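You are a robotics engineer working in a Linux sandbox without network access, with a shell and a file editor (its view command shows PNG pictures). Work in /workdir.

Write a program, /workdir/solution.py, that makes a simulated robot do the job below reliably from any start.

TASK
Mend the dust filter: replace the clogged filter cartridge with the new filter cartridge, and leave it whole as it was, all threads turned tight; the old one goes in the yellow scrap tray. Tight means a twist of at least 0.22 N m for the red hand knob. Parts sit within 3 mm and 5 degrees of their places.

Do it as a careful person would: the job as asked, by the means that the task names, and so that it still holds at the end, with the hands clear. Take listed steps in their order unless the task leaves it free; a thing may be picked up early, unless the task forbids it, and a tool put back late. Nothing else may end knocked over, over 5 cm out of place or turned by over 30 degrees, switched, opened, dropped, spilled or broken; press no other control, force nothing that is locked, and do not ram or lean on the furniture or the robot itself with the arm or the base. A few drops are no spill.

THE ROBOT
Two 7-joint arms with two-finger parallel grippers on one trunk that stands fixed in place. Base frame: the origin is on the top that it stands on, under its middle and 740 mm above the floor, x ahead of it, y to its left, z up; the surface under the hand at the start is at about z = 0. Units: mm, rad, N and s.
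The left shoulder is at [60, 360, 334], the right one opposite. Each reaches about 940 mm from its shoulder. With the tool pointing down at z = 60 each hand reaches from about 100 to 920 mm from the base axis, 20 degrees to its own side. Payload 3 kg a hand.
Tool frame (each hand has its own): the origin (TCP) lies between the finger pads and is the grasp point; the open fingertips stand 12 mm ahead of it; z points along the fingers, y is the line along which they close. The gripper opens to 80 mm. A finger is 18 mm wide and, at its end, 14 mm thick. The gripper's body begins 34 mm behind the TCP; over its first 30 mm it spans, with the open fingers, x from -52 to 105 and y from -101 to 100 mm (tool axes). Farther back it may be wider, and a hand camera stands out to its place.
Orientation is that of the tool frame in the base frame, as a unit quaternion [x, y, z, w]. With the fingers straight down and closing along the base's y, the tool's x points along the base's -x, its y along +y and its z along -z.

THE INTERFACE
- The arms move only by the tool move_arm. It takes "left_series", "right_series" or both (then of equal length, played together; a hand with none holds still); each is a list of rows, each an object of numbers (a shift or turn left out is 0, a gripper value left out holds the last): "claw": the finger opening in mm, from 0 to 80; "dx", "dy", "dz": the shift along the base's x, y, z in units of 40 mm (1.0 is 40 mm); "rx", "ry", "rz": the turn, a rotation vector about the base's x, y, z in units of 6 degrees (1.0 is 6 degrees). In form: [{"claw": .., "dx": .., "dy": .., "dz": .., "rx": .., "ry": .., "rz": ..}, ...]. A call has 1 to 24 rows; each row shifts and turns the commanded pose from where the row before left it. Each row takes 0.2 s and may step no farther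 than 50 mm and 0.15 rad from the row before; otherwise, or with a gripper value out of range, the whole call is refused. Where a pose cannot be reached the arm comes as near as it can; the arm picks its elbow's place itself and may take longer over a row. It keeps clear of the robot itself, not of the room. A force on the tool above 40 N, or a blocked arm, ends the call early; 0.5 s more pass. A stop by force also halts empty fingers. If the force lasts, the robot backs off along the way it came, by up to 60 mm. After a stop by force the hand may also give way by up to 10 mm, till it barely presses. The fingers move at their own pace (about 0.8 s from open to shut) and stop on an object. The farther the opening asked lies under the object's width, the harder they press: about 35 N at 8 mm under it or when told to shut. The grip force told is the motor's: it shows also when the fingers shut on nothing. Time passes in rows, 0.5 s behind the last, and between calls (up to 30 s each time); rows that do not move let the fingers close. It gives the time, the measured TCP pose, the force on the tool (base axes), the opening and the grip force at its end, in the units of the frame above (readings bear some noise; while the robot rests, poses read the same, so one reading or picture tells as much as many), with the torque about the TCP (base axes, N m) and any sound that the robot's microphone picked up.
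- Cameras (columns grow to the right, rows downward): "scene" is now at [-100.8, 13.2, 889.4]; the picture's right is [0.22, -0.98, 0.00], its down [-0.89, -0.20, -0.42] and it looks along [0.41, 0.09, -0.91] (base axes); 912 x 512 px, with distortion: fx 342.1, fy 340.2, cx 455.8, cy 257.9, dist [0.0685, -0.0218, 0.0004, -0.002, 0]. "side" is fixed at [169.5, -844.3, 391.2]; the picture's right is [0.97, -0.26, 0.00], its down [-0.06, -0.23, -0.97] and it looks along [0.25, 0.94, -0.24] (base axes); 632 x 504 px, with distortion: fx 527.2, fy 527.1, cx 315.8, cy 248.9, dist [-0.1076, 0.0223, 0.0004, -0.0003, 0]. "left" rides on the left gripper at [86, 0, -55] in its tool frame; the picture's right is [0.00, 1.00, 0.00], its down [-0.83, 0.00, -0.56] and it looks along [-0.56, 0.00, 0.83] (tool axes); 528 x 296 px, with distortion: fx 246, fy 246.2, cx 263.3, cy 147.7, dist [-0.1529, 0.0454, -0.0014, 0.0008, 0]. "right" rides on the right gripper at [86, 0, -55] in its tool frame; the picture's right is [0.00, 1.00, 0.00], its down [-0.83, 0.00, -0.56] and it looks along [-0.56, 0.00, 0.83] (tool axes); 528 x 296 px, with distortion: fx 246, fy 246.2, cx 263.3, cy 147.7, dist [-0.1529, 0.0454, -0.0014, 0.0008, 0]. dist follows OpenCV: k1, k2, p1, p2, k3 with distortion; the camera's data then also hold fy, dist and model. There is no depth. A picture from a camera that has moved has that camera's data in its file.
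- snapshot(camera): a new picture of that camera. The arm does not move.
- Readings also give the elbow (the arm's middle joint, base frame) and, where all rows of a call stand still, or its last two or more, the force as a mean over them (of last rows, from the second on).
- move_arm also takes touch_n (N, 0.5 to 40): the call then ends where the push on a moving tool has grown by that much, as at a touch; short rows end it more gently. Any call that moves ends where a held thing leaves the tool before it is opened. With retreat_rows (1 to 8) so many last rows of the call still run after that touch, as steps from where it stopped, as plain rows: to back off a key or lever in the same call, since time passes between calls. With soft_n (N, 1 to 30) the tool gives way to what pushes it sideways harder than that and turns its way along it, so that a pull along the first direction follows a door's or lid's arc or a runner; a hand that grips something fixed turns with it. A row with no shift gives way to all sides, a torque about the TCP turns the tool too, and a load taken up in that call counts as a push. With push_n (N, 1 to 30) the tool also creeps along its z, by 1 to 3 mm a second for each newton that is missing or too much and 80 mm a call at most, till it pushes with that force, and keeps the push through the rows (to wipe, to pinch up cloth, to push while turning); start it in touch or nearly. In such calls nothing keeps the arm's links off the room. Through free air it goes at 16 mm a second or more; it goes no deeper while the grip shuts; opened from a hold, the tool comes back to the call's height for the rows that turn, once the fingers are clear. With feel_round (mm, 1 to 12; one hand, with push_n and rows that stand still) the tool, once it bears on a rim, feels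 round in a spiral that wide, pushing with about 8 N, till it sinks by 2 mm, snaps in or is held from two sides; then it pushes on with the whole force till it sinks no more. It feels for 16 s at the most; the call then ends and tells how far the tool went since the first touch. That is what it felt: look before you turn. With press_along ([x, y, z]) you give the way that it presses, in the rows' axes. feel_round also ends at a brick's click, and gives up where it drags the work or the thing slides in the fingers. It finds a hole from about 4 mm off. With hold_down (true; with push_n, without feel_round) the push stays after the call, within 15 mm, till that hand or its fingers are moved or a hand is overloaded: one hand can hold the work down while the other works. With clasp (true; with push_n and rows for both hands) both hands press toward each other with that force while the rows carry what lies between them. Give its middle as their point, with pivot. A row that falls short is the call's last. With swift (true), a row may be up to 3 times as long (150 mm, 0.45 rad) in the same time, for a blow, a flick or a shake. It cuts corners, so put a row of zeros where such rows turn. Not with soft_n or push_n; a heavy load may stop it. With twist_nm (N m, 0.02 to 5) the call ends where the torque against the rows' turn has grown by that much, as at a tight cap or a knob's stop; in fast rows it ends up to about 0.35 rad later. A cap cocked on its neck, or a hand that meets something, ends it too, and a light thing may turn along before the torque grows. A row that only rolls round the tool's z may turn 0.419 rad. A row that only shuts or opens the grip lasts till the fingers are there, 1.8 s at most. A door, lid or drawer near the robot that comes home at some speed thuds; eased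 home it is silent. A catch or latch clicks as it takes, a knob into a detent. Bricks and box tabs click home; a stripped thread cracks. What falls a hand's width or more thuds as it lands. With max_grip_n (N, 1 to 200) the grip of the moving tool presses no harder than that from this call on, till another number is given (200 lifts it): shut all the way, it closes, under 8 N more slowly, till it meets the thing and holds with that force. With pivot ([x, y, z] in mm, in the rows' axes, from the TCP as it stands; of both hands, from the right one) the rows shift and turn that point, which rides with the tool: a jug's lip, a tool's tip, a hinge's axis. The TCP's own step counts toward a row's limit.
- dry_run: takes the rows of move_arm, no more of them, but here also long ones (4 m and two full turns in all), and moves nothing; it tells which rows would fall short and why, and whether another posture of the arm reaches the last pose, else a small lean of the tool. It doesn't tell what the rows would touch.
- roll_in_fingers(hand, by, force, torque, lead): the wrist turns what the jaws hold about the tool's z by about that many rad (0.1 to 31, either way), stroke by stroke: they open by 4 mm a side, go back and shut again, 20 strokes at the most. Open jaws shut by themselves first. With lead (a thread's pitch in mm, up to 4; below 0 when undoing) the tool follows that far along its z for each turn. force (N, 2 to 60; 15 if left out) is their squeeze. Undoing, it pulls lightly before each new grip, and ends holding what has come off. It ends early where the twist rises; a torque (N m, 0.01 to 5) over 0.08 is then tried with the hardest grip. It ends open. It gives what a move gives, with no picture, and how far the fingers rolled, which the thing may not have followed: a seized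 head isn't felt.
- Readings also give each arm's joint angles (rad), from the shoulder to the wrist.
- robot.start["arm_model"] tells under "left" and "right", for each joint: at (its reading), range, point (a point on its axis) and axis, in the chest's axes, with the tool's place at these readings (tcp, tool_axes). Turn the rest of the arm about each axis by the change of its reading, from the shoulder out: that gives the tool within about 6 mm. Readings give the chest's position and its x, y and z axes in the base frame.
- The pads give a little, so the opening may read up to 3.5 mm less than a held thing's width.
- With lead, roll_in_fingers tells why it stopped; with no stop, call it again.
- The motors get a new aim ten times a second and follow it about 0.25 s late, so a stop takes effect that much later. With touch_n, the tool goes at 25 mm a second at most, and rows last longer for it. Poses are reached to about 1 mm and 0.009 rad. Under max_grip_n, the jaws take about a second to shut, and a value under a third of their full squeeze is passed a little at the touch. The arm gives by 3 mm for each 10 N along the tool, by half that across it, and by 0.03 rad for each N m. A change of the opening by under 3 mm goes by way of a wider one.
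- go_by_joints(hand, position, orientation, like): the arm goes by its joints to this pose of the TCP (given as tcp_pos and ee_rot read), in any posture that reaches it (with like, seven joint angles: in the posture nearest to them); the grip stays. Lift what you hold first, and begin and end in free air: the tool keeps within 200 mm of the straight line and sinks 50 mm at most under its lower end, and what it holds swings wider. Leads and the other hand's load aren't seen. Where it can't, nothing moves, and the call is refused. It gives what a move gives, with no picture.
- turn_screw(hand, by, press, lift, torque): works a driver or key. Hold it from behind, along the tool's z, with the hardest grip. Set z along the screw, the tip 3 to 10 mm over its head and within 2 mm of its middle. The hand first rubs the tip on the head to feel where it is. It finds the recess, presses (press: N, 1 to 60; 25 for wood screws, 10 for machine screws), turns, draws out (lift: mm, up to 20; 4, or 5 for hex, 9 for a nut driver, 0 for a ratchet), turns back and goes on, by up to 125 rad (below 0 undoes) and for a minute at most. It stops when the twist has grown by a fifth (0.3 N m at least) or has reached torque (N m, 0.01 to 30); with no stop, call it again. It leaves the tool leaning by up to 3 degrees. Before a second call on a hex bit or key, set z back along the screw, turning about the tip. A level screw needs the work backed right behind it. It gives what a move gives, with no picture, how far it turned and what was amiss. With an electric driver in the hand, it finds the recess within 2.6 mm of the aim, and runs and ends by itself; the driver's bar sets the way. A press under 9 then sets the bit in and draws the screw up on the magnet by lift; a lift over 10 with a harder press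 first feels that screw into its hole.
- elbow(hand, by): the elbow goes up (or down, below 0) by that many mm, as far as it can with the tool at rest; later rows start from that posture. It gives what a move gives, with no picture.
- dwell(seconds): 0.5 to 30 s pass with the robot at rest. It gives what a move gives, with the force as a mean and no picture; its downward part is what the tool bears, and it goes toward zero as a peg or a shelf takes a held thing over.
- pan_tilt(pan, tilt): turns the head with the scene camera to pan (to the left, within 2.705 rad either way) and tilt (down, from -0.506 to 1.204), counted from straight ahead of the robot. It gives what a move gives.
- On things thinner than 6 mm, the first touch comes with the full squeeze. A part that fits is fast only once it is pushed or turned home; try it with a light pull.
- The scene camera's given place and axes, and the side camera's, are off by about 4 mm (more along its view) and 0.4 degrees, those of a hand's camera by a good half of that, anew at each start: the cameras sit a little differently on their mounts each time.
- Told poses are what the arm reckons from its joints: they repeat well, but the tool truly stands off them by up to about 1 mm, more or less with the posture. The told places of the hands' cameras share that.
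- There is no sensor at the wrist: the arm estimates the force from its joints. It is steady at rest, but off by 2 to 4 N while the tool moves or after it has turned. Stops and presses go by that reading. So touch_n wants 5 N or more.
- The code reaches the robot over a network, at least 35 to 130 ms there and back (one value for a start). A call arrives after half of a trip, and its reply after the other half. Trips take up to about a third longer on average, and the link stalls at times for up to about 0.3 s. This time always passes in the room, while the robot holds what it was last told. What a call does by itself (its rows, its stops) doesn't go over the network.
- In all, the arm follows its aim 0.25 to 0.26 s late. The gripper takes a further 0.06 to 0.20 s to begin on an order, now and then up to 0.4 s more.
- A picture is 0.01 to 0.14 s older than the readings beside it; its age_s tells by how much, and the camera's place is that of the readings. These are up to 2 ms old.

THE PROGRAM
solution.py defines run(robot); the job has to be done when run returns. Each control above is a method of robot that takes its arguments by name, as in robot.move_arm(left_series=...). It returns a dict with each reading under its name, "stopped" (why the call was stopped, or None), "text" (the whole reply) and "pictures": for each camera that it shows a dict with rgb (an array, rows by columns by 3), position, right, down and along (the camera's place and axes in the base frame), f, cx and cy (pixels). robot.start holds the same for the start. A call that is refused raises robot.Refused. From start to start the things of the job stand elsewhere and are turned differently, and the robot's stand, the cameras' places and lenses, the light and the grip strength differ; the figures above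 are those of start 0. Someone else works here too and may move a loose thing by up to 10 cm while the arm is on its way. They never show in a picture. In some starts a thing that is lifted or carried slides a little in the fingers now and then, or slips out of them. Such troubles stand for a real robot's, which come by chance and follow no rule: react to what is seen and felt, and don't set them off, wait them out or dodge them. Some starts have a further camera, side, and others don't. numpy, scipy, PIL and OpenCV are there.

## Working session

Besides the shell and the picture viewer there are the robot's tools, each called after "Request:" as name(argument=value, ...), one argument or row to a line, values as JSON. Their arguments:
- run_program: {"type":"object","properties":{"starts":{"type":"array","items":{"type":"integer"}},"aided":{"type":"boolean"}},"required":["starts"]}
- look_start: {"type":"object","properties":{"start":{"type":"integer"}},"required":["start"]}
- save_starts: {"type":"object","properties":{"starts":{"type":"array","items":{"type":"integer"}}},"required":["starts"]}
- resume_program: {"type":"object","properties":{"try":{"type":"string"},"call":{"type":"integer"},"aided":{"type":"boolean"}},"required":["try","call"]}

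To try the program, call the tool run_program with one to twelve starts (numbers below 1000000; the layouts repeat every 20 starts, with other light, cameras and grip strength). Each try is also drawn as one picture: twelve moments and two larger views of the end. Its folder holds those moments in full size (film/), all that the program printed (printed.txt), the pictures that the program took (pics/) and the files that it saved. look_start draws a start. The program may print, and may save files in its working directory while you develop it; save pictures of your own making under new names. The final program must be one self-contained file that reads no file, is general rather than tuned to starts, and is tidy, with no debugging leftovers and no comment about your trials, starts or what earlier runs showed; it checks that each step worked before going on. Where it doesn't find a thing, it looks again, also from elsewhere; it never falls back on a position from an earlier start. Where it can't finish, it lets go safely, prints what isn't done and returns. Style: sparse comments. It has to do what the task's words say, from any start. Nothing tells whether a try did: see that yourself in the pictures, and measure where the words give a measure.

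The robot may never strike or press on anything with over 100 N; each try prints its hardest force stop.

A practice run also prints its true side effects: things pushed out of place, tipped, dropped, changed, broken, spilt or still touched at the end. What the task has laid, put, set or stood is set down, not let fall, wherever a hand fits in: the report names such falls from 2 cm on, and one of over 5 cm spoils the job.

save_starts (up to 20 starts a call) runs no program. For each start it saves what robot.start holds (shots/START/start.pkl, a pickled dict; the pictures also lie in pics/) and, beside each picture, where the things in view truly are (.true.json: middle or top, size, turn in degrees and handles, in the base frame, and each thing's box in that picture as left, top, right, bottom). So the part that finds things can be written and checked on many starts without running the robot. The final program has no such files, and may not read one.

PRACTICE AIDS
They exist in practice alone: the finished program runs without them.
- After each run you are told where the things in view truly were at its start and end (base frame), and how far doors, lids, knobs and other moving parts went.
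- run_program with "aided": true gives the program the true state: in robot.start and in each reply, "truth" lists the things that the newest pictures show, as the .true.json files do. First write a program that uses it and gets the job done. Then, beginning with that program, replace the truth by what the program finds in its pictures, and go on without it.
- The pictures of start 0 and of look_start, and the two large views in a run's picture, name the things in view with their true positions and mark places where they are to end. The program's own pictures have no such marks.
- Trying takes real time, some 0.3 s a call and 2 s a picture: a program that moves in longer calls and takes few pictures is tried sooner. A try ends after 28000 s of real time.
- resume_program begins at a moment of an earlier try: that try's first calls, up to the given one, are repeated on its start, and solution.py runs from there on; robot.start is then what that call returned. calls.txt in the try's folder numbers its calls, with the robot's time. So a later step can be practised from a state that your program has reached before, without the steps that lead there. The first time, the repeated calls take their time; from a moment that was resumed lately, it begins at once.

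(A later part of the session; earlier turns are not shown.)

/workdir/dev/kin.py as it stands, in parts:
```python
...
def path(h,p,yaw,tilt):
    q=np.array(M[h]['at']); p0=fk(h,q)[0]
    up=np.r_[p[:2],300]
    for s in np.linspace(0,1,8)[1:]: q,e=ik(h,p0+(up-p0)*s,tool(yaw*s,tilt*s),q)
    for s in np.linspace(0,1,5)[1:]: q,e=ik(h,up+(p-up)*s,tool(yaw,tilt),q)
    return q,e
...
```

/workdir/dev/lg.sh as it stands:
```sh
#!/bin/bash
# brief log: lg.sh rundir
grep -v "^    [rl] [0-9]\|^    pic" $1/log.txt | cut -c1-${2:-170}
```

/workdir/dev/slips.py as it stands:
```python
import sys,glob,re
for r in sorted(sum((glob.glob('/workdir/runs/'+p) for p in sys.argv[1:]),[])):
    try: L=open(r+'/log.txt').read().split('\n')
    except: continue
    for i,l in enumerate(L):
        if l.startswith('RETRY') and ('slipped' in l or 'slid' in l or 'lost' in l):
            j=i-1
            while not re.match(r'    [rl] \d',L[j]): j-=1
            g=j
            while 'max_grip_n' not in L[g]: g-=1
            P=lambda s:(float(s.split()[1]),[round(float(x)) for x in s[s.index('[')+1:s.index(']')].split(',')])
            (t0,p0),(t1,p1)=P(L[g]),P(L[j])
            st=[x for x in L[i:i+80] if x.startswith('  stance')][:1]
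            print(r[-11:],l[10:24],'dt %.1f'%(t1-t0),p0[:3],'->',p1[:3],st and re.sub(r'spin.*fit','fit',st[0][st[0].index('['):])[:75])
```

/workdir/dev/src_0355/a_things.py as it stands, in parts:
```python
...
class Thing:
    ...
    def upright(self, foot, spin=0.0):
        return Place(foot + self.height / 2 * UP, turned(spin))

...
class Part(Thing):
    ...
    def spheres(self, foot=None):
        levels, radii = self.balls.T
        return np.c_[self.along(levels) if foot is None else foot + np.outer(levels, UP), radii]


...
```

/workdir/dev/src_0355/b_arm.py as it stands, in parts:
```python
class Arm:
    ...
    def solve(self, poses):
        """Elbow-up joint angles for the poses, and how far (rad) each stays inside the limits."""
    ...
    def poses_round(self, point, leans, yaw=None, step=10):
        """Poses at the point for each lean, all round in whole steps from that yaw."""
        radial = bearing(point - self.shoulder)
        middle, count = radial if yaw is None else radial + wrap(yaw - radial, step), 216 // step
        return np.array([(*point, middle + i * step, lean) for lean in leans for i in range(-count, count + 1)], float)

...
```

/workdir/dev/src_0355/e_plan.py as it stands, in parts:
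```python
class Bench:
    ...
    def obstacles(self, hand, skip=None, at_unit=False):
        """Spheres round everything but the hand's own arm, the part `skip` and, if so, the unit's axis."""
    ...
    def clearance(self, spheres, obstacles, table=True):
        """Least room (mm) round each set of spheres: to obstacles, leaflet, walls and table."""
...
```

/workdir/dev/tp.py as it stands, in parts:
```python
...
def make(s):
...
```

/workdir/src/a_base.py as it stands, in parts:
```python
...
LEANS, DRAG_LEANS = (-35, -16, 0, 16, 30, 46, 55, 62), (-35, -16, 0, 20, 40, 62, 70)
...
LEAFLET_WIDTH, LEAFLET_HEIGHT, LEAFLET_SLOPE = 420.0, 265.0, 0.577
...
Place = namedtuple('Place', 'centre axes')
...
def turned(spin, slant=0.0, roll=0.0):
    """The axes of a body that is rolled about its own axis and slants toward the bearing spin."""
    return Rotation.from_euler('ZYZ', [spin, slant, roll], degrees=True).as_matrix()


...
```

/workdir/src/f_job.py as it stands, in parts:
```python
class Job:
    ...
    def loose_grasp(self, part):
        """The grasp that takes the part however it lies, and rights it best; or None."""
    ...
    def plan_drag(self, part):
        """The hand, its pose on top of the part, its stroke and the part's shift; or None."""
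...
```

```bash
cd /workdir && dev/lg.sh runs/031_start15 200 | tail -40; echo ------; dev/lg.sh runs/031_start1 170 | grep -v "stroke\|  knob \[" | sed -n 15,140p
```

```text
  calib [325.2, 12.9, 160.0] slant 0 spin 125 fit 0.82 ERR [-1.8, 0.9, 0.0] tilt 0 dspin 0
  calib [328.1, 12.5, 160.0] slant 0 spin 125 fit 0.77 ERR [1.1, 0.5, 0.0] tilt 0 dspin 0
  calib [328.5, 10.4, 160.0] slant 0 spin 126 fit 0.75 ERR [1.5, -1.6, 0.0] tilt 0 dspin 0
  calib [329.3, 12.4, 160.0] slant 0 spin 54 fit 0.88 ERR [2.3, 0.4, 0.0] tilt 0 dspin 0
  calib [327.4, 10.7, 160.0] slant 0 spin 53 fit 0.82 ERR [0.4, -1.3, 0.0] tilt 0 dspin 0
  calib [325.3, 12.7, 160.0] slant 0 spin 54 fit 0.84 ERR [-1.7, 0.7, 0.0] tilt 0 dspin 0
  unit [327.2, 12.2, 94.0] slant 0 spin 0 fit 1.00 ERR [0.2, 0.2, 0.0] tilt 0 dspin 18 [[0.1, 0.7, -0.9, 0.1, -0.2, -0.2], [0.9, 0.5, 0.8, -0.0, -0.2, -0.1]] right 9.341139424766993
STEP find the tray and the new cartridge 30.8
  first tray [379.8, 309.4, 17.5] slant 0 spin 120 fit 0.56 ERR [0.8, 1.4, 0.0] tilt 0 dspin 35
  first new cartridge [320.8, -316.3, 37.5] slant 0 spin 7 fit 0.30 ERR [-1.2, -1.3, 0.0] tilt 0 dspin -21
STEP gauge the seated knob 30.8
  knob [327.2, 12.2, 158.4] slant 0 spin -20 fit 0.80 ERR [0.2, 0.2, -1.6] tilt 0 dspin -2
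  knob [327.2, 12.2, 159.9] slant 0 spin -17 fit 0.60 ERR [0.2, 0.2, -0.1] tilt 0 dspin 0
  gauge -0.1
STEP take the knob off 45.7
  knob [327.2, 12.2, 159.5] slant 0 spin 54 fit 0.83 ERR [0.2, 0.2, -0.5] tilt 0 dspin 0
  parking knob 0.86 [187.0, 12.0, 16.0, 41.0, 0.0]
RETRY the knob slipped out of the fingers 140.9 23.4
  sighted knob [13.4, 119.1, 19.0] slant 90 spin -118 fit 0.45 ERR [10.4, -1.9, 7.0] tilt 180 dspin -28
  stance knob [0.7, 121.4, 12.0] slant 180 spin -162 fit 0.74 ERR [-2.3, 0.4, 0.0] tilt 180 dspin 0
  askew knob [2.0, 121.0, 14.6] slant 175 spin -162 fit 0.78 ERR [-1.0, -0.0, 2.6] tilt 180 dspin 0
STEP take the bowl off 162.0
  locate bowl [327.6, 12.6, 94.0] slant 0 spin 5 fit 0.47 ERR [0.6, 0.6, 0.0] tilt 0 dspin 23
  pinpoint bowl [327.4, 13.0, 94.0] slant 0 spin 5 fit 0.47 ERR [0.4, 1.0, 0.0] tilt 0 dspin 23
  loose bowl 1.0 right [327.0, 13.0, 148.0, -72.0, 30.0] 108 30
  plan clogged cartridge 2.33 ('left', [327.0, 12.0, 104.0, -102.0, 55.0], [380.0, 309.0, 68.0, -99.0, 55.0])
  plan new cartridge 4.55 ('right', [321.0, -316.0, 64.0, 20.0, 55.0], [327.0, 12.0, 104.0, 14.0, 55.0])
  parking bowl 1.35 [167.0, 72.0, 108.0, -14.0, 30.0]
  down bowl -0.4
STEP put the clogged cartridge in the tray 194.3
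  plan clogged cartridge 2.33 ('left', [327.0, 12.0, 104.0, -102.0, 55.0], [380.0, 309.0, 68.0, -99.0, 55.0])
  plan clogged cartridge 2.33 ('left', [327.0, 12.0, 104.0, -102.0, 55.0], [380.0, 309.0, 68.0, -99.0, 55.0])
  locate clogged cartridge [325.8, 10.0, 77.5] slant 0 spin 8 fit 0.66 ERR [-1.2, -2.0, 0.0] tilt 0 dspin 26
  pinpoint clogged cartridge [325.8, 10.0, 77.5] slant 0 spin 8 fit 0.66 ERR [-1.2, -2.0, 0.0] tilt 0 dspin 26
  down clogged cartridge 0.0
  locate clogged cartridge [379.5, 310.0, 41.5] slant 0 spin 31 fit 0.79 ERR [-0.5, -2.0, 0.0] tilt 0 dspin -26
  pinpoint clogged cartridge [379.5, 310.0, 41.5] slant 0 spin 31 fit 0.79 ERR [-0.5, -2.0, 0.0] tilt 0 dspin -26
  tray [379.1, 309.6, 17.5] slant 0 spin 120 fit 0.58 ERR [0.1, 1.6, 0.0] tilt 0 dspin 35
STEP stand the knob and the bowl ready 223.0
  drag knob -inf None
------
STEP take the knob off 45.1
  parking knob 0.82 [208.0, -8.0, 16.0, 107.0, 0.0]
RETRY the knob slipped out of the fingers 143.9 23.4
  sighted knob [177.3, 33.0, 12.0] slant 0 spin 11 fit 0.62 ERR [1.3, -1.0, 0.0] tilt 180 dspin 0
  stance knob [177.4, 34.3, 12.0] slant 180 spin -132 fit 0.85 ERR [1.4, 0.3, 0.0] tilt 180 dspin 0
  askew knob [177.5, 34.4, 11.8] slant 179 spin -132 fit 0.86 ERR [1.5, 0.4, -0.2] tilt 180 dspin 0
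STEP take the bowl off 167.1
  locate bowl [327.1, -87.4, 94.0] slant 0 spin 18 fit 0.55 ERR [0.1, 0.6, 0.0] tilt 0 dspin -35
  pinpoint bowl [327.0, -87.6, 94.0] slant 0 spin 18 fit 0.55 ERR [0.0, 0.4, 0.0] tilt 0 dspin -35
  loose bowl 1.0 right [327.0, -88.0, 148.0, -36.0, 30.0] 108 30
  plan clogged cartridge 2.17 ('right', [328.0, -88.0, 104.0, -14.0, 55.0], [180.0, 152.0, 68.0, -23.0, 55.0])
  plan new cartridge 2.52 ('right', [278.0, -201.0, 64.0, -44.0, 55.0], [328.0, -88.0, 104.0, -14.0, 55.0])
  parking bowl 0.87 [188.0, -88.0, 108.0, 45.0, 30.0]
  down bowl -0.4
STEP put the clogged cartridge in the tray 193.3
  plan clogged cartridge 2.17 ('right', [328.0, -88.0, 104.0, -14.0, 55.0], [180.0, 152.0, 68.0, -23.0, 55.0])
  plan clogged cartridge 2.17 ('right', [328.0, -88.0, 104.0, -14.0, 55.0], [180.0, 152.0, 68.0, -23.0, 55.0])
  locate clogged cartridge [327.4, -87.3, 77.5] slant 0 spin 7 fit 0.85 ERR [0.4, 0.7, 0.0] tilt 0 dspin 25
  pinpoint clogged cartridge [327.4, -87.3, 77.5] slant 0 spin 7 fit 0.85 ERR [0.4, 0.7, 0.0] tilt 0 dspin 25
  down clogged cartridge 0.2
  locate clogged cartridge [179.8, 152.0, 41.5] slant 0 spin 6 fit 0.88 ERR [-0.2, 0.0, 0.0] tilt 0 dspin 33
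  pinpoint clogged cartridge [179.8, 152.0, 41.5] slant 0 spin 6 fit 0.88 ERR [-0.2, 0.0, 0.0] tilt 0 dspin 33
  tray [178.9, 153.8, 17.5] slant 0 spin 117 fit 0.63 ERR [-1.1, 0.8, 0.0] tilt 0 dspin 35
STEP stand the knob and the bowl ready 216.2
  locate knob [178.5, 33.4, 12.0] slant 180 spin -61 fit 0.86 ERR [2.5, -0.6, 0.0] tilt 180 dspin 0
  pinpoint knob [178.5, 33.4, 12.0] slant 180 spin -61 fit 0.86 ERR [2.5, -0.6, 0.0] tilt 180 dspin 0
  locate knob [177.6, 34.0, 12.0] slant 180 spin -59 fit 0.82 ERR [1.6, -0.0, 0.0] tilt 180 dspin 1
  pinpoint knob [177.6, 34.0, 12.0] slant 180 spin -59 fit 0.82 ERR [1.6, -0.0, 0.0] tilt 180 dspin 1
  loose knob -4.22 right [178.0, 34.0, 17.0, 138.0, -16.0] 16 62
  parking knob 0.59 [348.0, 172.0, 33.0, 12.0, 62.0]
  down knob -0.4
  stance knob [350.1, 164.9, 19.0] slant 89 spin -78 fit 0.87 ERR [0.1, -0.1, 1.0] tilt 90 dspin -35
  askew knob [350.0, 164.9, 18.0] slant 90 spin -78 fit 0.90 ERR [0.0, -0.1, -0.0] tilt 90 dspin -35
RETRY the knob does not stand upright yet 277.9 233.5
  sighted knob [349.8, 163.6, 19.0] slant 90 spin -81 fit 0.65 ERR [-0.2, -1.4, 1.0] tilt 90 dspin 33
  stance knob [350.0, 164.8, 19.0] slant 89 spin -79 fit 0.88 ERR [-0.0, -0.2, 1.0] tilt 90 dspin 35
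  askew knob [350.0, 164.8, 18.4] slant 90 spin -78 fit 0.89 ERR [-0.0, -0.2, 0.4] tilt 90 dspin -35
  locate knob [349.8, 165.1, 19.0] slant 89 spin -78 fit 0.88 ERR [-0.2, 0.1, 1.0] tilt 90 dspin -35
  pinpoint knob [349.8, 165.1, 19.0] slant 89 spin -78 fit 0.88 ERR [-0.2, 0.1, 1.0] tilt 90 dspin -35
  loose knob -1.12 right [346.0, 164.0, 19.0, 191.0, 30.0] 16 -22
  parking knob 0.73 [368.0, 192.0, 19.0, 141.0, -22.0]
  down knob -0.2
  stance knob [371.0, 194.1, 16.0] slant 43 spin -177 fit 0.79 ERR [-0.0, 0.1, 1.5] tilt 41 dspin 8
  askew knob [370.8, 193.1, 18.6] slant 43 spin -171 fit 0.89 ERR [-0.2, -0.9, 4.1] tilt 41 dspin 14
RETRY the knob does not stand upright yet 354.5 293.3
  sighted knob [371.1, 192.8, 16.0] slant 43 spin -170 fit 0.65 ERR [0.1, -1.2, 1.5] tilt 41 dspin 15
  stance knob [371.2, 194.1, 16.0] slant 43 spin -176 fit 0.79 ERR [0.2, 0.1, 1.5] tilt 41 dspin 9
  askew knob [370.7, 193.2, 18.4] slant 43 spin -170 fit 0.89 ERR [-0.3, -0.8, 3.9] tilt 41 dspin 15
  locate knob [370.0, 193.9, 18.4] slant 43 spin -171 fit 0.93 ERR [-1.0, -0.1, 3.9] tilt 41 dspin 14
  pinpoint knob [370.0, 193.9, 18.4] slant 43 spin -171 fit 0.93 ERR [-1.0, -0.1, 3.9] tilt 41 dspin 14
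  loose knob 0.07 right [368.0, 196.0, 21.0, -50.0, 16.0] 16 45
  parking knob 0.72 [348.0, 192.0, 18.0, -7.0, 45.0]
  down knob 3.7
  stance knob [350.9, 190.4, 12.0] slant 0 spin -134 fit 0.70 ERR [-0.0, -0.2, 0.0] tilt 0 dspin -2
  askew knob [351.7, 190.1, 16.4] slant 2 spin -132 fit 0.86 ERR [0.8, -0.5, 4.4] tilt 0 dspin 0
STEP fit the new cartridge 430.8
  plan new cartridge 2.52 ('right', [278.0, -201.0, 64.0, -44.0, 55.0], [328.0, -88.0, 104.0, -14.0, 55.0])
  plan new cartridge 2.52 ('right', [278.0, -201.0, 64.0, -44.0, 55.0], [328.0, -88.0, 104.0, -14.0, 55.0])
  plan new cartridge 2.52 ('right', [278.0, -201.0, 64.0, -44.0, 55.0], [328.0, -88.0, 104.0, -14.0, 55.0])
  locate new cartridge [279.0, -198.6, 37.5] slant 0 spin -1 fit 0.83 ERR [1.0, 0.4, 0.0] tilt 0 dspin 0
  pinpoint new cartridge [279.0, -198.6, 37.5] slant 0 spin -1 fit 0.83 ERR [1.0, 0.4, 0.0] tilt 0 dspin 0
  load new cartridge [278.9, -197.7, 37.4] slant 0 spin -1 fit 0.82 ERR [-0.1, 0.3, -0.1] tilt 0 dspin 0 [0.3 0.6 0.6]
INJECT push new cartridge [ 675. -474.   34. -165.   62.] [327.66871166 -87.74468854   0.        ]
RETRY the new cartridge slipped out of the fingers (injected) 480.4 438.4
  sighted new cartridge [309.5, 200.7, 28.0] slant 89 spin 14 fit 0.06 ERR [-404.5, 662.7, 0.5] tilt 90 dspin 35
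  sighted new cartridge [311.3, 204.4, 28.0] slant 89 spin 12 fit 0.08 ERR [-402.7, 666.4, 0.5] tilt 90 dspin 33
  sighted new cartridge [714.8, -463.6, 28.0] slant 89 spin 102 fit 0.62 ERR [0.8, -1.6, 0.5] tilt 90 dspin -20
  stance new cartridge [715.1, -460.9, 28.0] slant 90 spin 104 fit 0.80 ERR [1.1, 1.1, 0.5] tilt 90 dspin -18
  askew new cartridge [715.1, -461.0, 28.9] slant 88 spin -179 fit 0.88 ERR [1.1, 1.0, 1.4] tilt 90 dspin -14
  drag new cartridge 1.25 ('right', array([ 722., -460.,   68., -152.,   70.]), array([-32., -32.,   0.]))
RETRY no hand could take the new cartridge where it was 532.9 505.9
  sighted new cartridge [309.7, 200.8, 28.0] slant 89 spin 14 fit 0.06 ERR [-375.3, 694.8, 1.0] tilt 90 dspin -35
  sighted new cartridge [378.4, 217.0, 28.0] slant 90 spin -150 fit 0.10 ERR [-306.6, 711.0, 1.0] tilt 90 dspin 15
  sighted new cartridge [685.7, -495.3, 28.0] slant 89 spin 102 fit 0.64 ERR [0.7, -1.3, 1.0] tilt 90 dspin -19
  stance new cartridge [685.4, -492.3, 28.0] slant 89 spin 104 fit 0.80 ERR [0.4, 1.7, 1.0] tilt 90 dspin -17
  askew new cartridge [685.4, -492.3, 27.9] slant 90 spin -158 fit 0.80 ERR [0.4, 1.7, 0.9] tilt 90 dspin 7
  drag new cartridge 2.69 ('right', array([ 694., -491.,   66., -156.,   62.]), array([-44., -11.,   0.]))
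RETRY no hand could take the new cartridge where it was 590.7 557.7
  sighted new cartridge [312.2, 181.4, 28.0] slant 89 spin 4 fit 0.06 ERR [-345.8, 681.4, -0.0] tilt 90 dspin -9
  sighted new cartridge [379.3, 214.7, 28.0] slant 90 spin -153 fit 0.11 ERR [-278.7, 714.7, 0.0] tilt 90 dspin -23
  sighted new cartridge [659.5, -502.0, 28.0] slant 89 spin 102 fit 0.58 ERR [1.5, -2.0, -0.0] tilt 90 dspin 16
  stance new cartridge [658.9, -498.7, 28.0] slant 89 spin 104 fit 0.79 ERR [0.9, 1.3, -0.0] tilt 90 dspin 18
  askew new cartridge [658.7, -498.4, 28.5] slant 88 spin 134 fit 0.82 ERR [0.7, 1.6, 0.5] tilt 90 dspin -23
  drag new cartridge 3.2 ('right', array([ 667., -497.,   66., -157.,   62.]), array([-44., -11.,   0.]))
RETRY no hand could take the new cartridge where it was 650.1 615.2
  sighted new cartridge [310.3, 201.3, 28.0] slant 89 spin 14 fit 0.06 ERR [-298.7, 715.3, 1.0] tilt 90 dspin -2
  sighted new cartridge [604.1, -520.1, 28.0] slant 89 spin 92 fit 0.23 ERR [-4.9, -6.1, 1.0] tilt 90 dspin 3
  stance new cartridge [609.1, -512.6, 28.0] slant 89 spin 107 fit 0.68 ERR [0.1, 1.4, 1.0] tilt 90 dspin 18
  askew new cartridge [609.6, -513.1, 25.6] slant 90 spin -160 fit 0.76 ERR [0.6, 0.9, -1.4] tilt 90 dspin -33
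  locate new cartridge [610.0, -512.2, 25.6] slant 89 spin -161 fit 0.70 ERR [1.0, 1.8, -1.4] tilt 90 dspin -34
  pinpoint new cartridge [610.0, -512.2, 25.6] slant 89 spin -161 fit 0.70 ERR [1.0, 1.8, -1.4] tilt 90 dspin -34
  loose new cartridge 0.34 right [618.0, -538.0, 30.0, 107.0, -16.0] 64 74
  parking new cartridge 1.37 [448.0, -468.0, 64.0, -66.0, 74.0]
  down new cartridge -1.3
  stance new cartridge [446.9, -464.9, 37.5] slant 0 spin 117 fit 0.66 ERR [-0.1, 1.1, 0.0] tilt 0 dspin -11
  askew new cartridge [447.3, -465.1, 35.7] slant 0 spin 128 fit 0.74 ERR [0.3, 0.9, -1.8] tilt 0 dspin 0
  plan new cartridge 4.54 ('right', [447.0, -465.0, 62.0, -55.0, 55.0], [328.0, -88.0, 104.0, 16.0, 55.0])
  plan new cartridge 4.54 ('right', [447.0, -465.0, 62.0, -55.0, 55.0], [328.0, -88.0, 104.0, 16.0, 55.0])
  locate new cartridge [447.3, -465.4, 35.7] slant 0 spin 134 fit 0.83 ERR [0.3, 0.6, -1.8] tilt 0 dspin 5
  pinpoint new cartridge [447.3, -465.4, 35.7] slant 0 spin 134 fit 0.83 ERR [0.3, 0.6, -1.8] tilt 0 dspin 5
  load new cartridge [447.8, -464.6, 37.6] slant 0 spin 134 fit 0.84 ERR [-0.2, 0.4, 0.1] tilt 0 dspin 5 [ 1.8  0.8 -0.8]
  load new cartridge [328.0, -87.2, 226.1] slant 0 spin -155 fit 0.82 ERR [-0.0, 0.8, 0.1] tilt 0 dspin 4 [ 1.6  0.6 -1.3]
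  seat new cartridge -2.1
  seated new cartridge [327.4, -87.7, 77.5] slant 0 spin 0 fit 0.72 ERR [0.4, 0.3, 0.0] tilt 0 dspin 16
STEP put the bowl back 756.2
  plan bowl 3.36 ('right', [188.0, -88.0, 108.0, 45.0, 30.0], [328.0, -88.0, 148.0, 46.0, 30.0])
  plan bowl 3.36 ('right', [188.0, -88.0, 108.0, 45.0, 30.0], [328.0, -88.0, 148.0, 46.0, 30.0])
  plan bowl 3.36 ('right', [188.0, -88.0, 108.0, 45.0, 30.0], [328.0, -88.0, 148.0, 46.0, 30.0])
  locate bowl [188.1, -87.8, 54.0] slant 0 spin 119 fit 0.64 ERR [0.1, 0.2, 0.0] tilt 0 dspin -15
  pinpoint bowl [188.2, -87.6, 54.0] slant 0 spin 119 fit 0.64 ERR [0.2, 0.4, 0.0] tilt 0 dspin -15
  load bowl [187.6, -87.9, 56.8] slant 0 spin 119 fit 0.63 ERR [-0.4, 0.1, 2.8] tilt 0 dspin -15 [ 2.   0.3 -2.1]
  load bowl [325.9, -87.7, 242.6] slant 0 spin 119 fit 0.59 ERR [-0.1, 0.3, 2.6] tilt 0 dspin -16 [ 2.   0.2 -1.7]
  seat bowl -0.3
  seated bowl [327.3, -86.9, 94.0] slant 0 spin 0 fit 0.63 ERR [0.3, 1.1, 0.0] tilt 0 dspin 8
STEP screw the knob on and tighten it 784.9
  plan knob 0.95 ('right', [352.0, 190.0, 20.0, 83.0, 0.0], [328.0, -88.0, 172.0, 181.0, 0.0])
  plan knob 0.95 ('right', [352.0, 190.0, 20.0, 83.0, 0.0], [328.0, -88.0, 172.0, 181.0, 0.0])
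  plan knob 0.95 ('right', [352.0, 190.0, 20.0, 83.0, 0.0], [328.0, -88.0, 172.0, 181.0, 0.0])
  locate knob [350.8, 186.8, 16.4] slant 2 spin -132 fit 0.86 ERR [-0.1, -3.8, 4.4] tilt 0 dspin 0
  pinpoint knob [350.8, 186.6, 16.4] slant 2 spin -132 fit 0.86 ERR [-0.1, -4.0, 4.4] tilt 0 dspin 0
  load knob [350.9, 188.6, 14.5] slant 2 spin -132 fit 0.83 ERR [0.0, -2.0, 2.5] tilt 0 dspin 0 [-2.1  0.1  1.8]
  load knob [323.7, -88.4, 229.2] slant 2 spin -35 fit 0.65 ERR [1.2, 0.7, 1.7] tilt 2 dspin 10 [-3.6  0.8  2.9]
  seat knob 13.6
  load knob [325.0, -88.3, 178.4] slant 2 spin -35 fit 0.58 ERR [1.5, 0.8, 2.4] tilt 1 dspin 11 [-3.   1.1  2.4]
  felt round knob [ 4.1  1.   5.2 -0.  -0.5]
RETRY the knob did not go home 815.6 666.3
```

View /workdir/runs/031_start15/film.png

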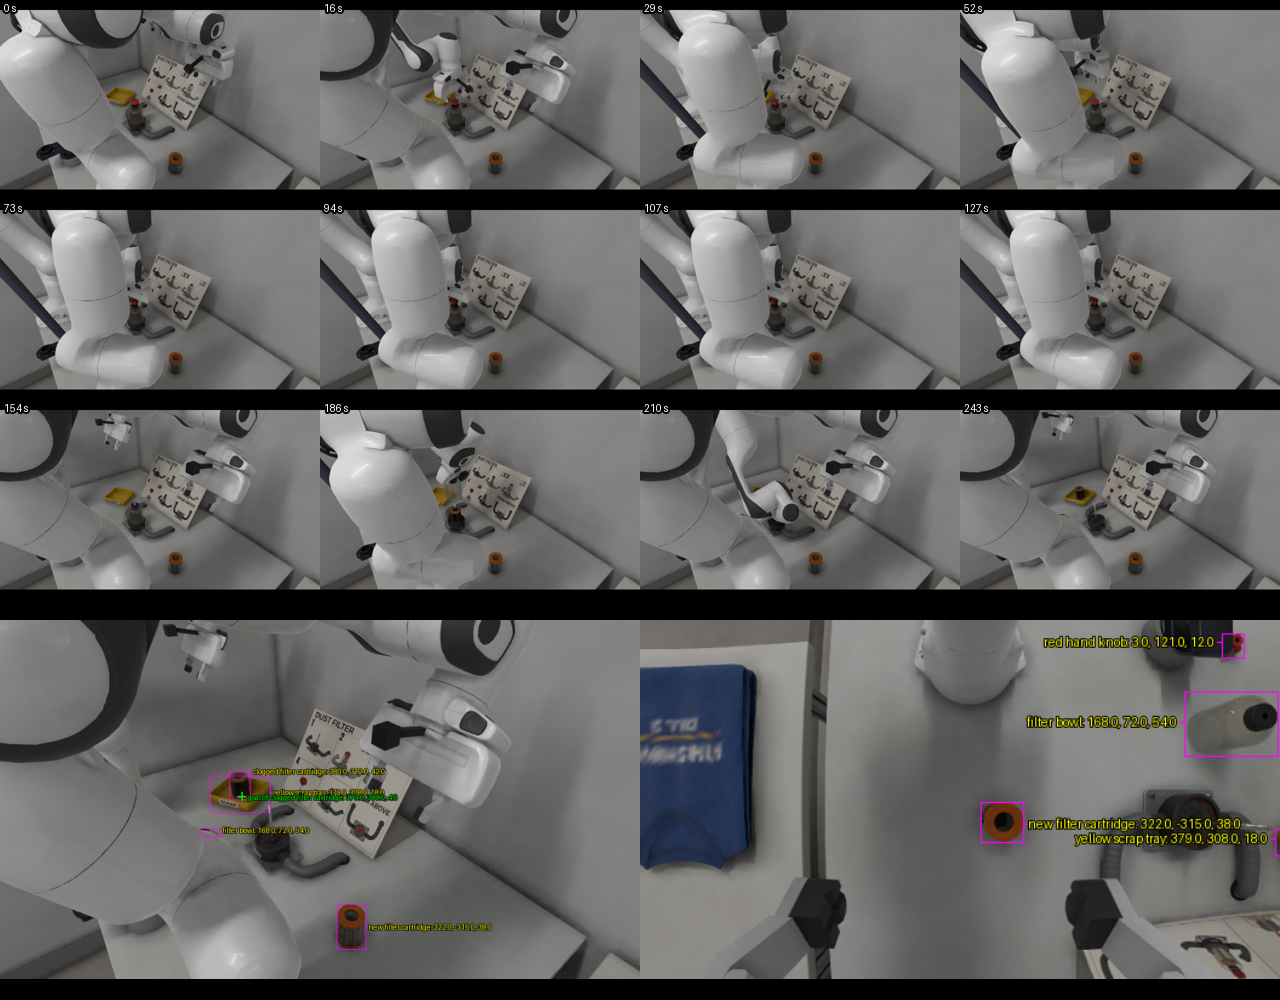

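```bash
cd /workdir && cat dev/tp.py; cat dev/p9.py; cat > /tmp/q1.py <<'EOF'
import sys; sys.path.insert(0,'/workdir/dev')
from tp import *
job=make(15); b=job.bench; u=b.unit; b.leaflet_width=LEAFLET_WIDTH
k=job.knob; k.mounted=False; k.place=Place(np.array([3,121,12.]),turned(-162,180))
print('bowl on unit', job.loose_grasp(k), job.plan_drag(k))
job.bowl.mounted=False; job.bowl.place=job.bowl.upright(np.array([168,72,0.]))
print('bowl parked', job.loose_grasp(k), job.plan_drag(k))
EOF
python3 /tmp/q1.py
```

```text
"""offline planning helpers"""
import sys, glob, pickle, json, types, time
import numpy as np
src=''.join(open(f).read() for f in sorted(glob.glob('/workdir/src/[a-f]_*.py')))
exec(compile(src,'src','exec'))
VERB=[False]
def note(*a):
    if VERB[0]: print(*a)
def describe(*a): return ''
DBG={}
def make(s):
    st=pickle.load(open(f'/workdir/shots/{s}/start.pkl','rb'))
    tr={}
    for f in glob.glob(f'/workdir/shots/{s}/pics/*.true.json'): tr.update({t['name']:t for t in json.load(open(f))['things']})
    job=Job(types.SimpleNamespace(start=st))
    b=job.bench
    job.set_unit(np.array(tr['filter bowl']['centre'],float))
    t=tr.get('leaflet')
    b.leaflet.place=b.leaflet.upright(np.array(t['centre'])*(1,1,0)-96.5*heading(t['yaw']+90.),t['yaw']+90.) if t else b.leaflet.upright(b.unit+(170,0,0))
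    t=tr.get('tray') or tr['yellow scrap tray']
    b.tray.place=b.tray.upright(np.array(t.get('top',t.get('centre')),float)*(1,1,0),t['yaw'])
    job.new.place=job.new.upright(np.array(tr['new filter cartridge']['centre'],float)*(1,1,0))
    job.choose_turner()
    return job
"""parts rolled until they meet something: can they be got at?"""
import sys; sys.path.insert(0,'/workdir/dev')
from tp import *
rng=np.random.default_rng(int(sys.argv[1])); N=int(sys.argv[2])
out=[]
for n in range(N):
    s=int(rng.integers(20)); job=make(s); b=job.bench; u=b.unit; b.leaflet_width=LEAFLET_WIDTH
    name=rng.choice(sys.argv[3].split(',')); part=getattr(job,name)
    for p in (job.knob,job.bowl,job.old): p.mounted=False; p.place=None
    if part is not job.new: job.new.place=job.new.upright(u+40*UP); job.new.mounted=True
    a=rng.uniform(0,360)
    if name=='knob': z,sl,ro=part.stances[rng.choice([0,1,1,1,2,3,3])]; ax=turned(rng.uniform(0,360),sl,ro)
    else: z,sl,ro=part.stances[1]; ax=turned(a+90*rng.choice([-1,1]),sl,ro)
    obs=b.obstacles(job.turner,part); obs=obs[(obs[:,2]<130)]
    def room(c):
        pts=part.outline(Place(c,ax)); return b.clearance(np.c_[pts,np.zeros(len(pts))][None],obs,table=False)[0]
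    while True:
        c=u+rng.uniform(100,260)*heading(rng.uniform(0,360))+z*UP
        if room(c)>5 and not b.in_tray(c): break
    d=rng.exponential(400); gone=0
    while gone<d and room(c+4*heading(a))>-1: c=c+4*heading(a); gone+=4
    if c[0]-u[0]<-420 or c[1]-u[1]<-610: print(s,name,'off'); continue
    if name!='knob' and gone<d:
        if c[0]-u[0]>330 : ax=turned(90*rng.choice([-1,1]),sl,ro); c[0]=u[0]+413-part.radius
        elif c[1]-u[1]>530 : ax=turned(180*rng.choice([0,1]),sl,ro); c[1]=u[1]+612-part.radius
    part.place=Place(c,ax); t=time.time(); k=0; res='stuck'
    while k<8:
        if job.loose_grasp(part): res='ok'; break
        pl=job.plan_drag(part)
        if pl is None: res='NO DRAG'; break
        part.place=Place(part.place.centre+pl[3],ax); k+=1
    print(s,name,'rel',np.round(c-u).astype(int)[:2],'abs',np.round(c).astype(int)[:2],'slant',sl,'dir',round(bearing(ax[:,2])),'hit' if gone<d else 'free',res,k,'%.0fs'%(time.time()-t),flush=True)
bowl on unit None None
bowl parked None None
```

```bash
cd /workdir && cat > /tmp/q2.py <<'EOF'
import sys; sys.path.insert(0,'/workdir/dev')
from tp import *
job=make(15); b=job.bench; u=b.unit; b.leaflet_width=LEAFLET_WIDTH
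k=job.knob; k.mounted=False; k.place=Place(np.array([3,121,12.]),turned(-162,180))
np.set_printoptions(linewidth=200,suppress=True,precision=2)
for hand in job.hands:
    print(hand.name, hand.arm.low, hand.arm.high)
    poses=hand.arm.poses_round(np.array([3,121,17.]),LEANS,step=18)
    obs=b.obstacles(hand,k)
    over=poses.copy(); over[:,2]=300
    q,m=hand.arm.solve(poses); q2,m2=hand.arm.solve(over)
    r=b.clearance(hand.arm.spheres(q,63),obs); r2=b.clearance(hand.arm.spheres(q2,63),obs)
    for i in np.argsort(-np.minimum(r/45,m/.55))[:12]:
        print(poses[i],'m %.2f %.2f room %.0f %.0f'%(m[i],m2[i],r[i],r2[i]),q[i],q2[i])
EOF
python3 /tmp/q2.py
cat > /tmp/q3.py <<'EOF'
import sys; sys.path.insert(0,'/workdir/dev')
from tp import *
job=make(15); b=job.bench; u=b.unit; b.leaflet_width=LEAFLET_WIDTH
k=job.knob; k.mounted=False
b.tray.place=None; job.new.place=None
for x in range(220,-101,-40):
    row=''
    for y in range(600,-601,-40):
        k.place=Place(np.array([x,y,12.]),turned(-162,180))
        row+='o' if job.loose_grasp(k) else '.'
    print('%4d'%x,row,flush=True)
EOF
python3 /tmp/q3.py
```

```text
right [-2.86 -1.73 -2.86  0.1  -2.86 -0.3  -3.65] [2.86 1.73 2.86 3.04 2.86 3.12 2.08]
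[  3.   121.    17.    24.76  30.  ] m 0.83 0.86 room -4 -15 [1.57 0.55 0.01 2.2  0.72 0.76 0.52] [ 1.52 -0.02  0.    2.17  0.48  1.28  0.88]
[  3.   121.    17.     6.76  46.  ] m 0.85 0.78 room -6 -23 [1.48 0.59 0.   2.19 1.07 0.93 0.44] [ 1.42 -0.02  0.    2.25  0.81  1.29  0.92]
[  3.   121.    17.     6.76  55.  ] m 0.90 0.81 room -6 -25 [1.42 0.65 0.   2.14 1.1  1.09 0.39] [1.37 0.03 0.   2.23 0.91 1.4  0.84]
[  3.   121.    17.    42.76  30.  ] m 0.91 0.97 room -12 -10 [1.58 0.59 0.01 2.13 0.51 0.86 0.42] [1.54 0.06 0.   2.06 0.37 1.41 0.67]
[  3.   121.    17.    24.76  46.  ] m 0.97 0.95 room -12 -33 [1.48 0.65 0.   2.07 0.8  1.06 0.42] [1.44 0.09 0.   2.09 0.65 1.49 0.77]
[  3.   121.    17.   186.76 -35.  ] m 0.79 0.76 room -13 -20 [ 1.56  0.54  0.01  2.25  1.02  0.73 -2.6 ] [ 1.49 -0.08  0.    2.28  0.66  1.17 -2.11]
[  3.   121.    17.   204.76 -35.  ] m 0.87 0.89 room -13 -23 [ 1.54  0.58  0.    2.16  0.75  0.85 -2.66] [ 1.49  0.02  0.    2.15  0.54  1.34 -2.3 ]
[  3.   121.    17.   222.76 -35.  ] m 0.90 1.02 room -13 -31 [ 1.56  0.62  0.    2.07  0.53  0.97 -2.75] [ 1.52  0.1   0.    2.02  0.41  1.49 -2.5 ]
[  3.   121.    17.     6.76  30.  ] m 0.76 0.75 room -14 -18 [1.59 0.52 0.01 2.27 0.97 0.64 0.6 ] [ 1.52 -0.1   0.    2.29  0.58  1.12  1.1 ]
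[  3.   121.    17.     6.76  62.  ] m 0.95 0.82 room -14 -25 [1.38 0.71 0.   2.09 1.11 1.21 0.35] [1.34 0.07 0.   2.22 0.98 1.49 0.79]
[  3.   121.    17.    24.76  62.  ] m 0.94 1.03 room -14 -47 [1.4  0.79 0.   1.92 0.84 1.36 0.37] [1.36 0.22 0.   2.01 0.8  1.7  0.7 ]
[  3.   121.    17.    24.76  55.  ] m 1.01 1.00 room -17 -42 [1.43 0.72 0.   1.99 0.82 1.23 0.39] [1.39 0.16 0.   2.04 0.74 1.61 0.72]
left [-2.86 -1.73 -2.86  0.1  -2.86 -0.3  -3.65] [2.86 1.73 2.86 3.04 2.86 3.12 2.08]
[   3.    121.     17.   -211.41   16.  ] m 0.16 0.02 room 13 -87 [ 1.67  0.24  0.02  2.88 -1.91  0.27 -0.1 ] [ 1.99 -1.09  0.01  3.01 -0.29  1.2  -1.59]
[   3.    121.     17.   -193.41   46.  ] m 0.22 0.15 room 8 2 [ 2.15  0.32  0.    2.82 -1.23  0.8  -0.  ] [ 2.33 -0.77  0.    2.89 -0.67  1.51 -0.82]
[  3.   121.    17.    40.59  30.  ] m 0.09 -1.00 room 23 -145 [ 1.76  0.21 -0.03  2.94  2.45  0.54 -0.01] [ 1.46 -1.54  0.1   3.23  0.57  1.18  2.04]
[  3.   121.    17.    22.59  46.  ] m 0.09 -1.00 room 13 -111 [ 1.44  0.29 -0.    2.94  1.91  0.83 -0.12] [ 1.17 -1.3   0.07  3.18  0.89  1.37  1.34]
[   3.    121.     17.   -211.41   46.  ] m 0.16 0.01 room 7 -12 [ 2.16  0.3   0.    2.88 -1.56  0.8   0.06] [ 2.38 -0.98  0.01  3.03 -0.78  1.41 -1.05]
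[   3.    121.     17.   -229.41   30.  ] m 0.11 -1.00 room 6 -81 [ 1.88  0.22  0.02  2.93 -2.1   0.53 -0.  ] [ 2.17 -1.27 -0.02  3.13 -0.57  1.19 -1.65]
[  3.   121.    17.   -49.41  16.  ] m 0.11 0.17 room 4 -70 [ 1.89  0.22  0.01  2.92  1.04  0.28 -0.  ] [ 1.65 -0.86  0.    2.86  0.2   1.35  0.72]
[   3.    121.     17.   -193.41   30.  ] m 0.15 0.11 room 4 -39 [ 1.91  0.23  0.    2.89 -1.42  0.53 -0.04] [ 2.16 -0.92  0.01  2.93 -0.49  1.36 -1.04]
[  3.   121.    17.    40.59  46.  ] m 0.03 -1.00 room 5 -127 [ 1.49  0.28 -0.01  3.01  2.28  0.89 -0.15] [ 1.18 -1.82  0.2   3.36  0.97  1.4   1.79]
[  3.   121.    17.    22.59  30.  ] m 0.11 -1.00 room 1 -129 [ 1.72  0.22 -0.01  2.92  2.11  0.53 -0.  ] [ 1.43 -1.27  0.04  3.13  0.59  1.2   1.64]
[   3.    121.     17.   -211.41   30.  ] m 0.13 0.01 room 0 -60 [ 1.9   0.22  0.01  2.91 -1.76  0.52 -0.02] [ 2.17 -1.07  0.01  3.03 -0.54  1.27 -1.33]
[   3.    121.     17.   -193.41   16.  ] m 0.14 0.08 room -1 -74 [ 1.68  0.23  0.01  2.89 -1.62  0.28 -0.06] [ 2.   -1.    0.01  2.96 -0.28  1.26 -1.28]
 220 ..ooooooooooooooooooooooooooooo
 180 ..ooo...ooooooooooooooo...ooooo
 140 ...o.....ooooooooooooo.....oooo
 100 ..........ooooo.ooooo.......ooo
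  60 ...........o.o...oooo.......ooo
  20 .............o...o.oo.......ooo
 -20 ...................o.......oooo
 -60 ...................o.......oooo
-100 ..................ooo.......ooo
```

```bash
cd /workdir && python3 dev/slips.py '0[12]*' '03*' | grep -v "injected" | awk '{print}' | cut -c1-170 | grep -i "knob" | head -70; ls runs | cut -c1-3 | uniq -c | tail -20
```

```text
/021_start1 knob slipped o dt 79.4 [328, -88, 163] -> [315, -75, 203] [474.7, -122.9, 12.0] slant 179 fit 0.86 ERR [0.7, 0.1, 0.0] tilt 180 dspin
022_start53 knob slipped o dt 81.6 [327, -88, 164] -> [206, 10, 104] [228.7, -12.4, 16.0] slant 43 fit 0.82 ERR [0.7, 0.6, 0.5] tilt 47 dspin 15
/023_start0 knob slipped o dt 82.9 [326, 12, 163] -> [306, -15, 205] [260.4, -102.7, 12.0] slant 0 fit 0.92 ERR [-0.5, 1.3, 0.0] tilt 0 dspin 0
023_start10 knob slipped o dt 81.2 [226, -38, 162] -> [235, -12, 205] [392.8, 76.4, 19.0] slant 90 fit 0.53 ERR [0.8, 0.4, -3.0] tilt 122 dspin -
023_start14 knob slipped o dt 81.8 [278, -88, 163] -> [241, -68, 204] [202.4, -58.0, 16.0] slant 43 fit 0.76 ERR [-0.6, -0.0, -0.5] tilt 49 dspin
/023_start2 knob slipped o dt 81.1 [227, -38, 164] -> [201, -26, 205] [96.6, -99.9, 12.0] slant 179 fit 0.82 ERR [-0.4, -0.9, 0.0] tilt 180 dspin
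/023_start4 knob slipped o dt 83.4 [277, 12, 164] -> [276, 26, 205] [239.3, 112.3, 12.0] slant 0 fit 0.86 ERR [0.7, -0.7, 0.0] tilt 0 dspin 0
/023_start5 knob slipped o dt 82.1 [327, -88, 164] -> [359, -117, 205] [476.7, -141.3, 16.0] slant 44 fit 0.80 ERR [-0.3, -1.3, 0.5] tilt 47 dspin
/023_start6 knob slipped o dt 81.9 [277, -38, 163] -> [282, -51, 205] [414.0, 53.5, 12.0] slant 180 fit 0.85 ERR [-2.0, 0.5, 0.0] tilt 180 dspin 
/023_start8 knob slipped o dt 81.9 [326, 112, 164] -> [370, 107, 205] [405.5, 150.2, 12.0] slant 180 fit 0.80 ERR [-2.5, -1.8, 0.0] tilt 180 dspi
/024_start0 knob slipped o dt 83.5 [326, 12, 164] -> [299, 44, 205] [141.9, 39.9, 19.0] slant 89 fit 0.85 ERR [-0.1, -0.1, -1.0] tilt 90 dspin 
/024_start2 knob slipped o dt 81.1 [227, -38, 164] -> [234, -14, 205] []
/024_start4 knob slipped o dt 83.9 [277, 12, 164] -> [297, -9, 206] [351.8, -86.5, 19.0] slant 89 fit 0.82 ERR [1.8, -0.5, -0.5] tilt 90 dspin 
/024_start5 knob slipped o dt 84.5 [327, -88, 163] -> [340, -60, 206] [405.8, -71.1, 16.0] slant 44 fit 0.69 ERR [-0.2, -1.1, -0.5] tilt 49 dspin
/024_start6 knob slipped o dt 81.5 [278, -38, 164] -> [297, -5, 205] [369.7, 64.6, 16.0] slant 44 fit 0.77 ERR [-1.3, 0.6, 1.0] tilt 49 dspin -1
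/024_start8 knob slipped o dt 82.5 [326, 112, 164] -> [313, 74, 205] [329.5, -114.3, 12.0] slant 179 fit 0.84 ERR [0.5, 0.7, 0.0] tilt 180 dspin
/026_start1 knob slipped o dt 83.5 [327, -88, 164] -> [257, -33, 204] [1.4, -155.7, 16.0] slant 44 fit 0.85 ERR [-0.6, 0.3, 1.5] tilt 41 dspin 12
026_start13 knob slipped o dt 82.2 [326, -88, 164] -> [284, -52, 204] [246.1, -99.9, 12.0] slant 180 fit 0.74 ERR [-0.9, 0.1, 0.0] tilt 180 dspin
026_start15 knob slipped o dt 85.1 [328, 12, 164] -> [193, 13, 204] [283.7, 287.6, 19.0] slant 89 fit 0.56 ERR [-1.3, 0.6, -1.0] tilt 90 dspin 
/026_start7 knob slipped o dt 82.3 [327, -88, 163] -> [408, -224, 204] [466.3, -267.9, 12.0] slant 0 fit 0.94 ERR [-1.0, -0.3, 0.0] tilt 0 dspin 0
/026_start9 knob slipped o dt 83.0 [328, 12, 163] -> [259, 19, 204] [57.9, 65.2, 16.0] slant 43 fit 0.83 ERR [-1.1, 0.2, 0.5] tilt 47 dspin 3
029_start67 knob slipped o dt 5.2 [427, -328, 16] -> [371, -144, 204] [328.0, -354.2, 16.0] slant 43 fit 0.80 ERR [1.0, -1.2, 1.0] tilt 49 dspin 
029_start67 knob slipped o dt 5.3 [429, -386, 17] -> [394, -181, 204] [721.6, -327.6, 12.0] slant 179 fit 0.87 ERR [-0.4, 0.4, 0.0] tilt 180 dspi
/030_start2 knob slipped o dt 106.8 [226, -38, 164] -> [592, -534, 34] [484.7, -450.2, 12.0] slant 0 fit 0.92 ERR [-0.1, -0.2, 0.0] tilt 0 dspin 0
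/031_start1 knob slipped o dt 83.3 [328, -88, 162] -> [208, -8, 62] [177.4, 34.3, 12.0] slant 180 fit 0.85 ERR [1.4, 0.3, 0.0] tilt 180 dspin 0
031_start12 knob slipped o dt 106.0 [328, -88, 163] -> [694, -553, 34] [674.7, -510.6, 12.0] slant 0 fit 0.90 ERR [1.8, 1.5, 0.0] tilt 0 dspin 0
031_start15 knob slipped o dt 80.8 [327, 12, 164] -> [257, 19, 185] [0.7, 121.4, 12.0] slant 180 fit 0.74 ERR [-2.3, 0.4, 0.0] tilt 180 dspin 0
031_start17 knob slipped o dt 106.9 [327, 11, 164] -> [693, -360, 35] [691.2, -308.0, 12.0] slant 0 fit 0.92 ERR [-1.5, 0.7, 0.0] tilt 0 dspin 0
      1 012
      1 013
      1 014
      1 015
      1 016
      1 017
      2 018
      4 019
     12 020
      3 021
     12 022
      8 023
      6 024
      1 025
     10 026
      2 027
      2 028
     12 029
      3 030
      6 031
```

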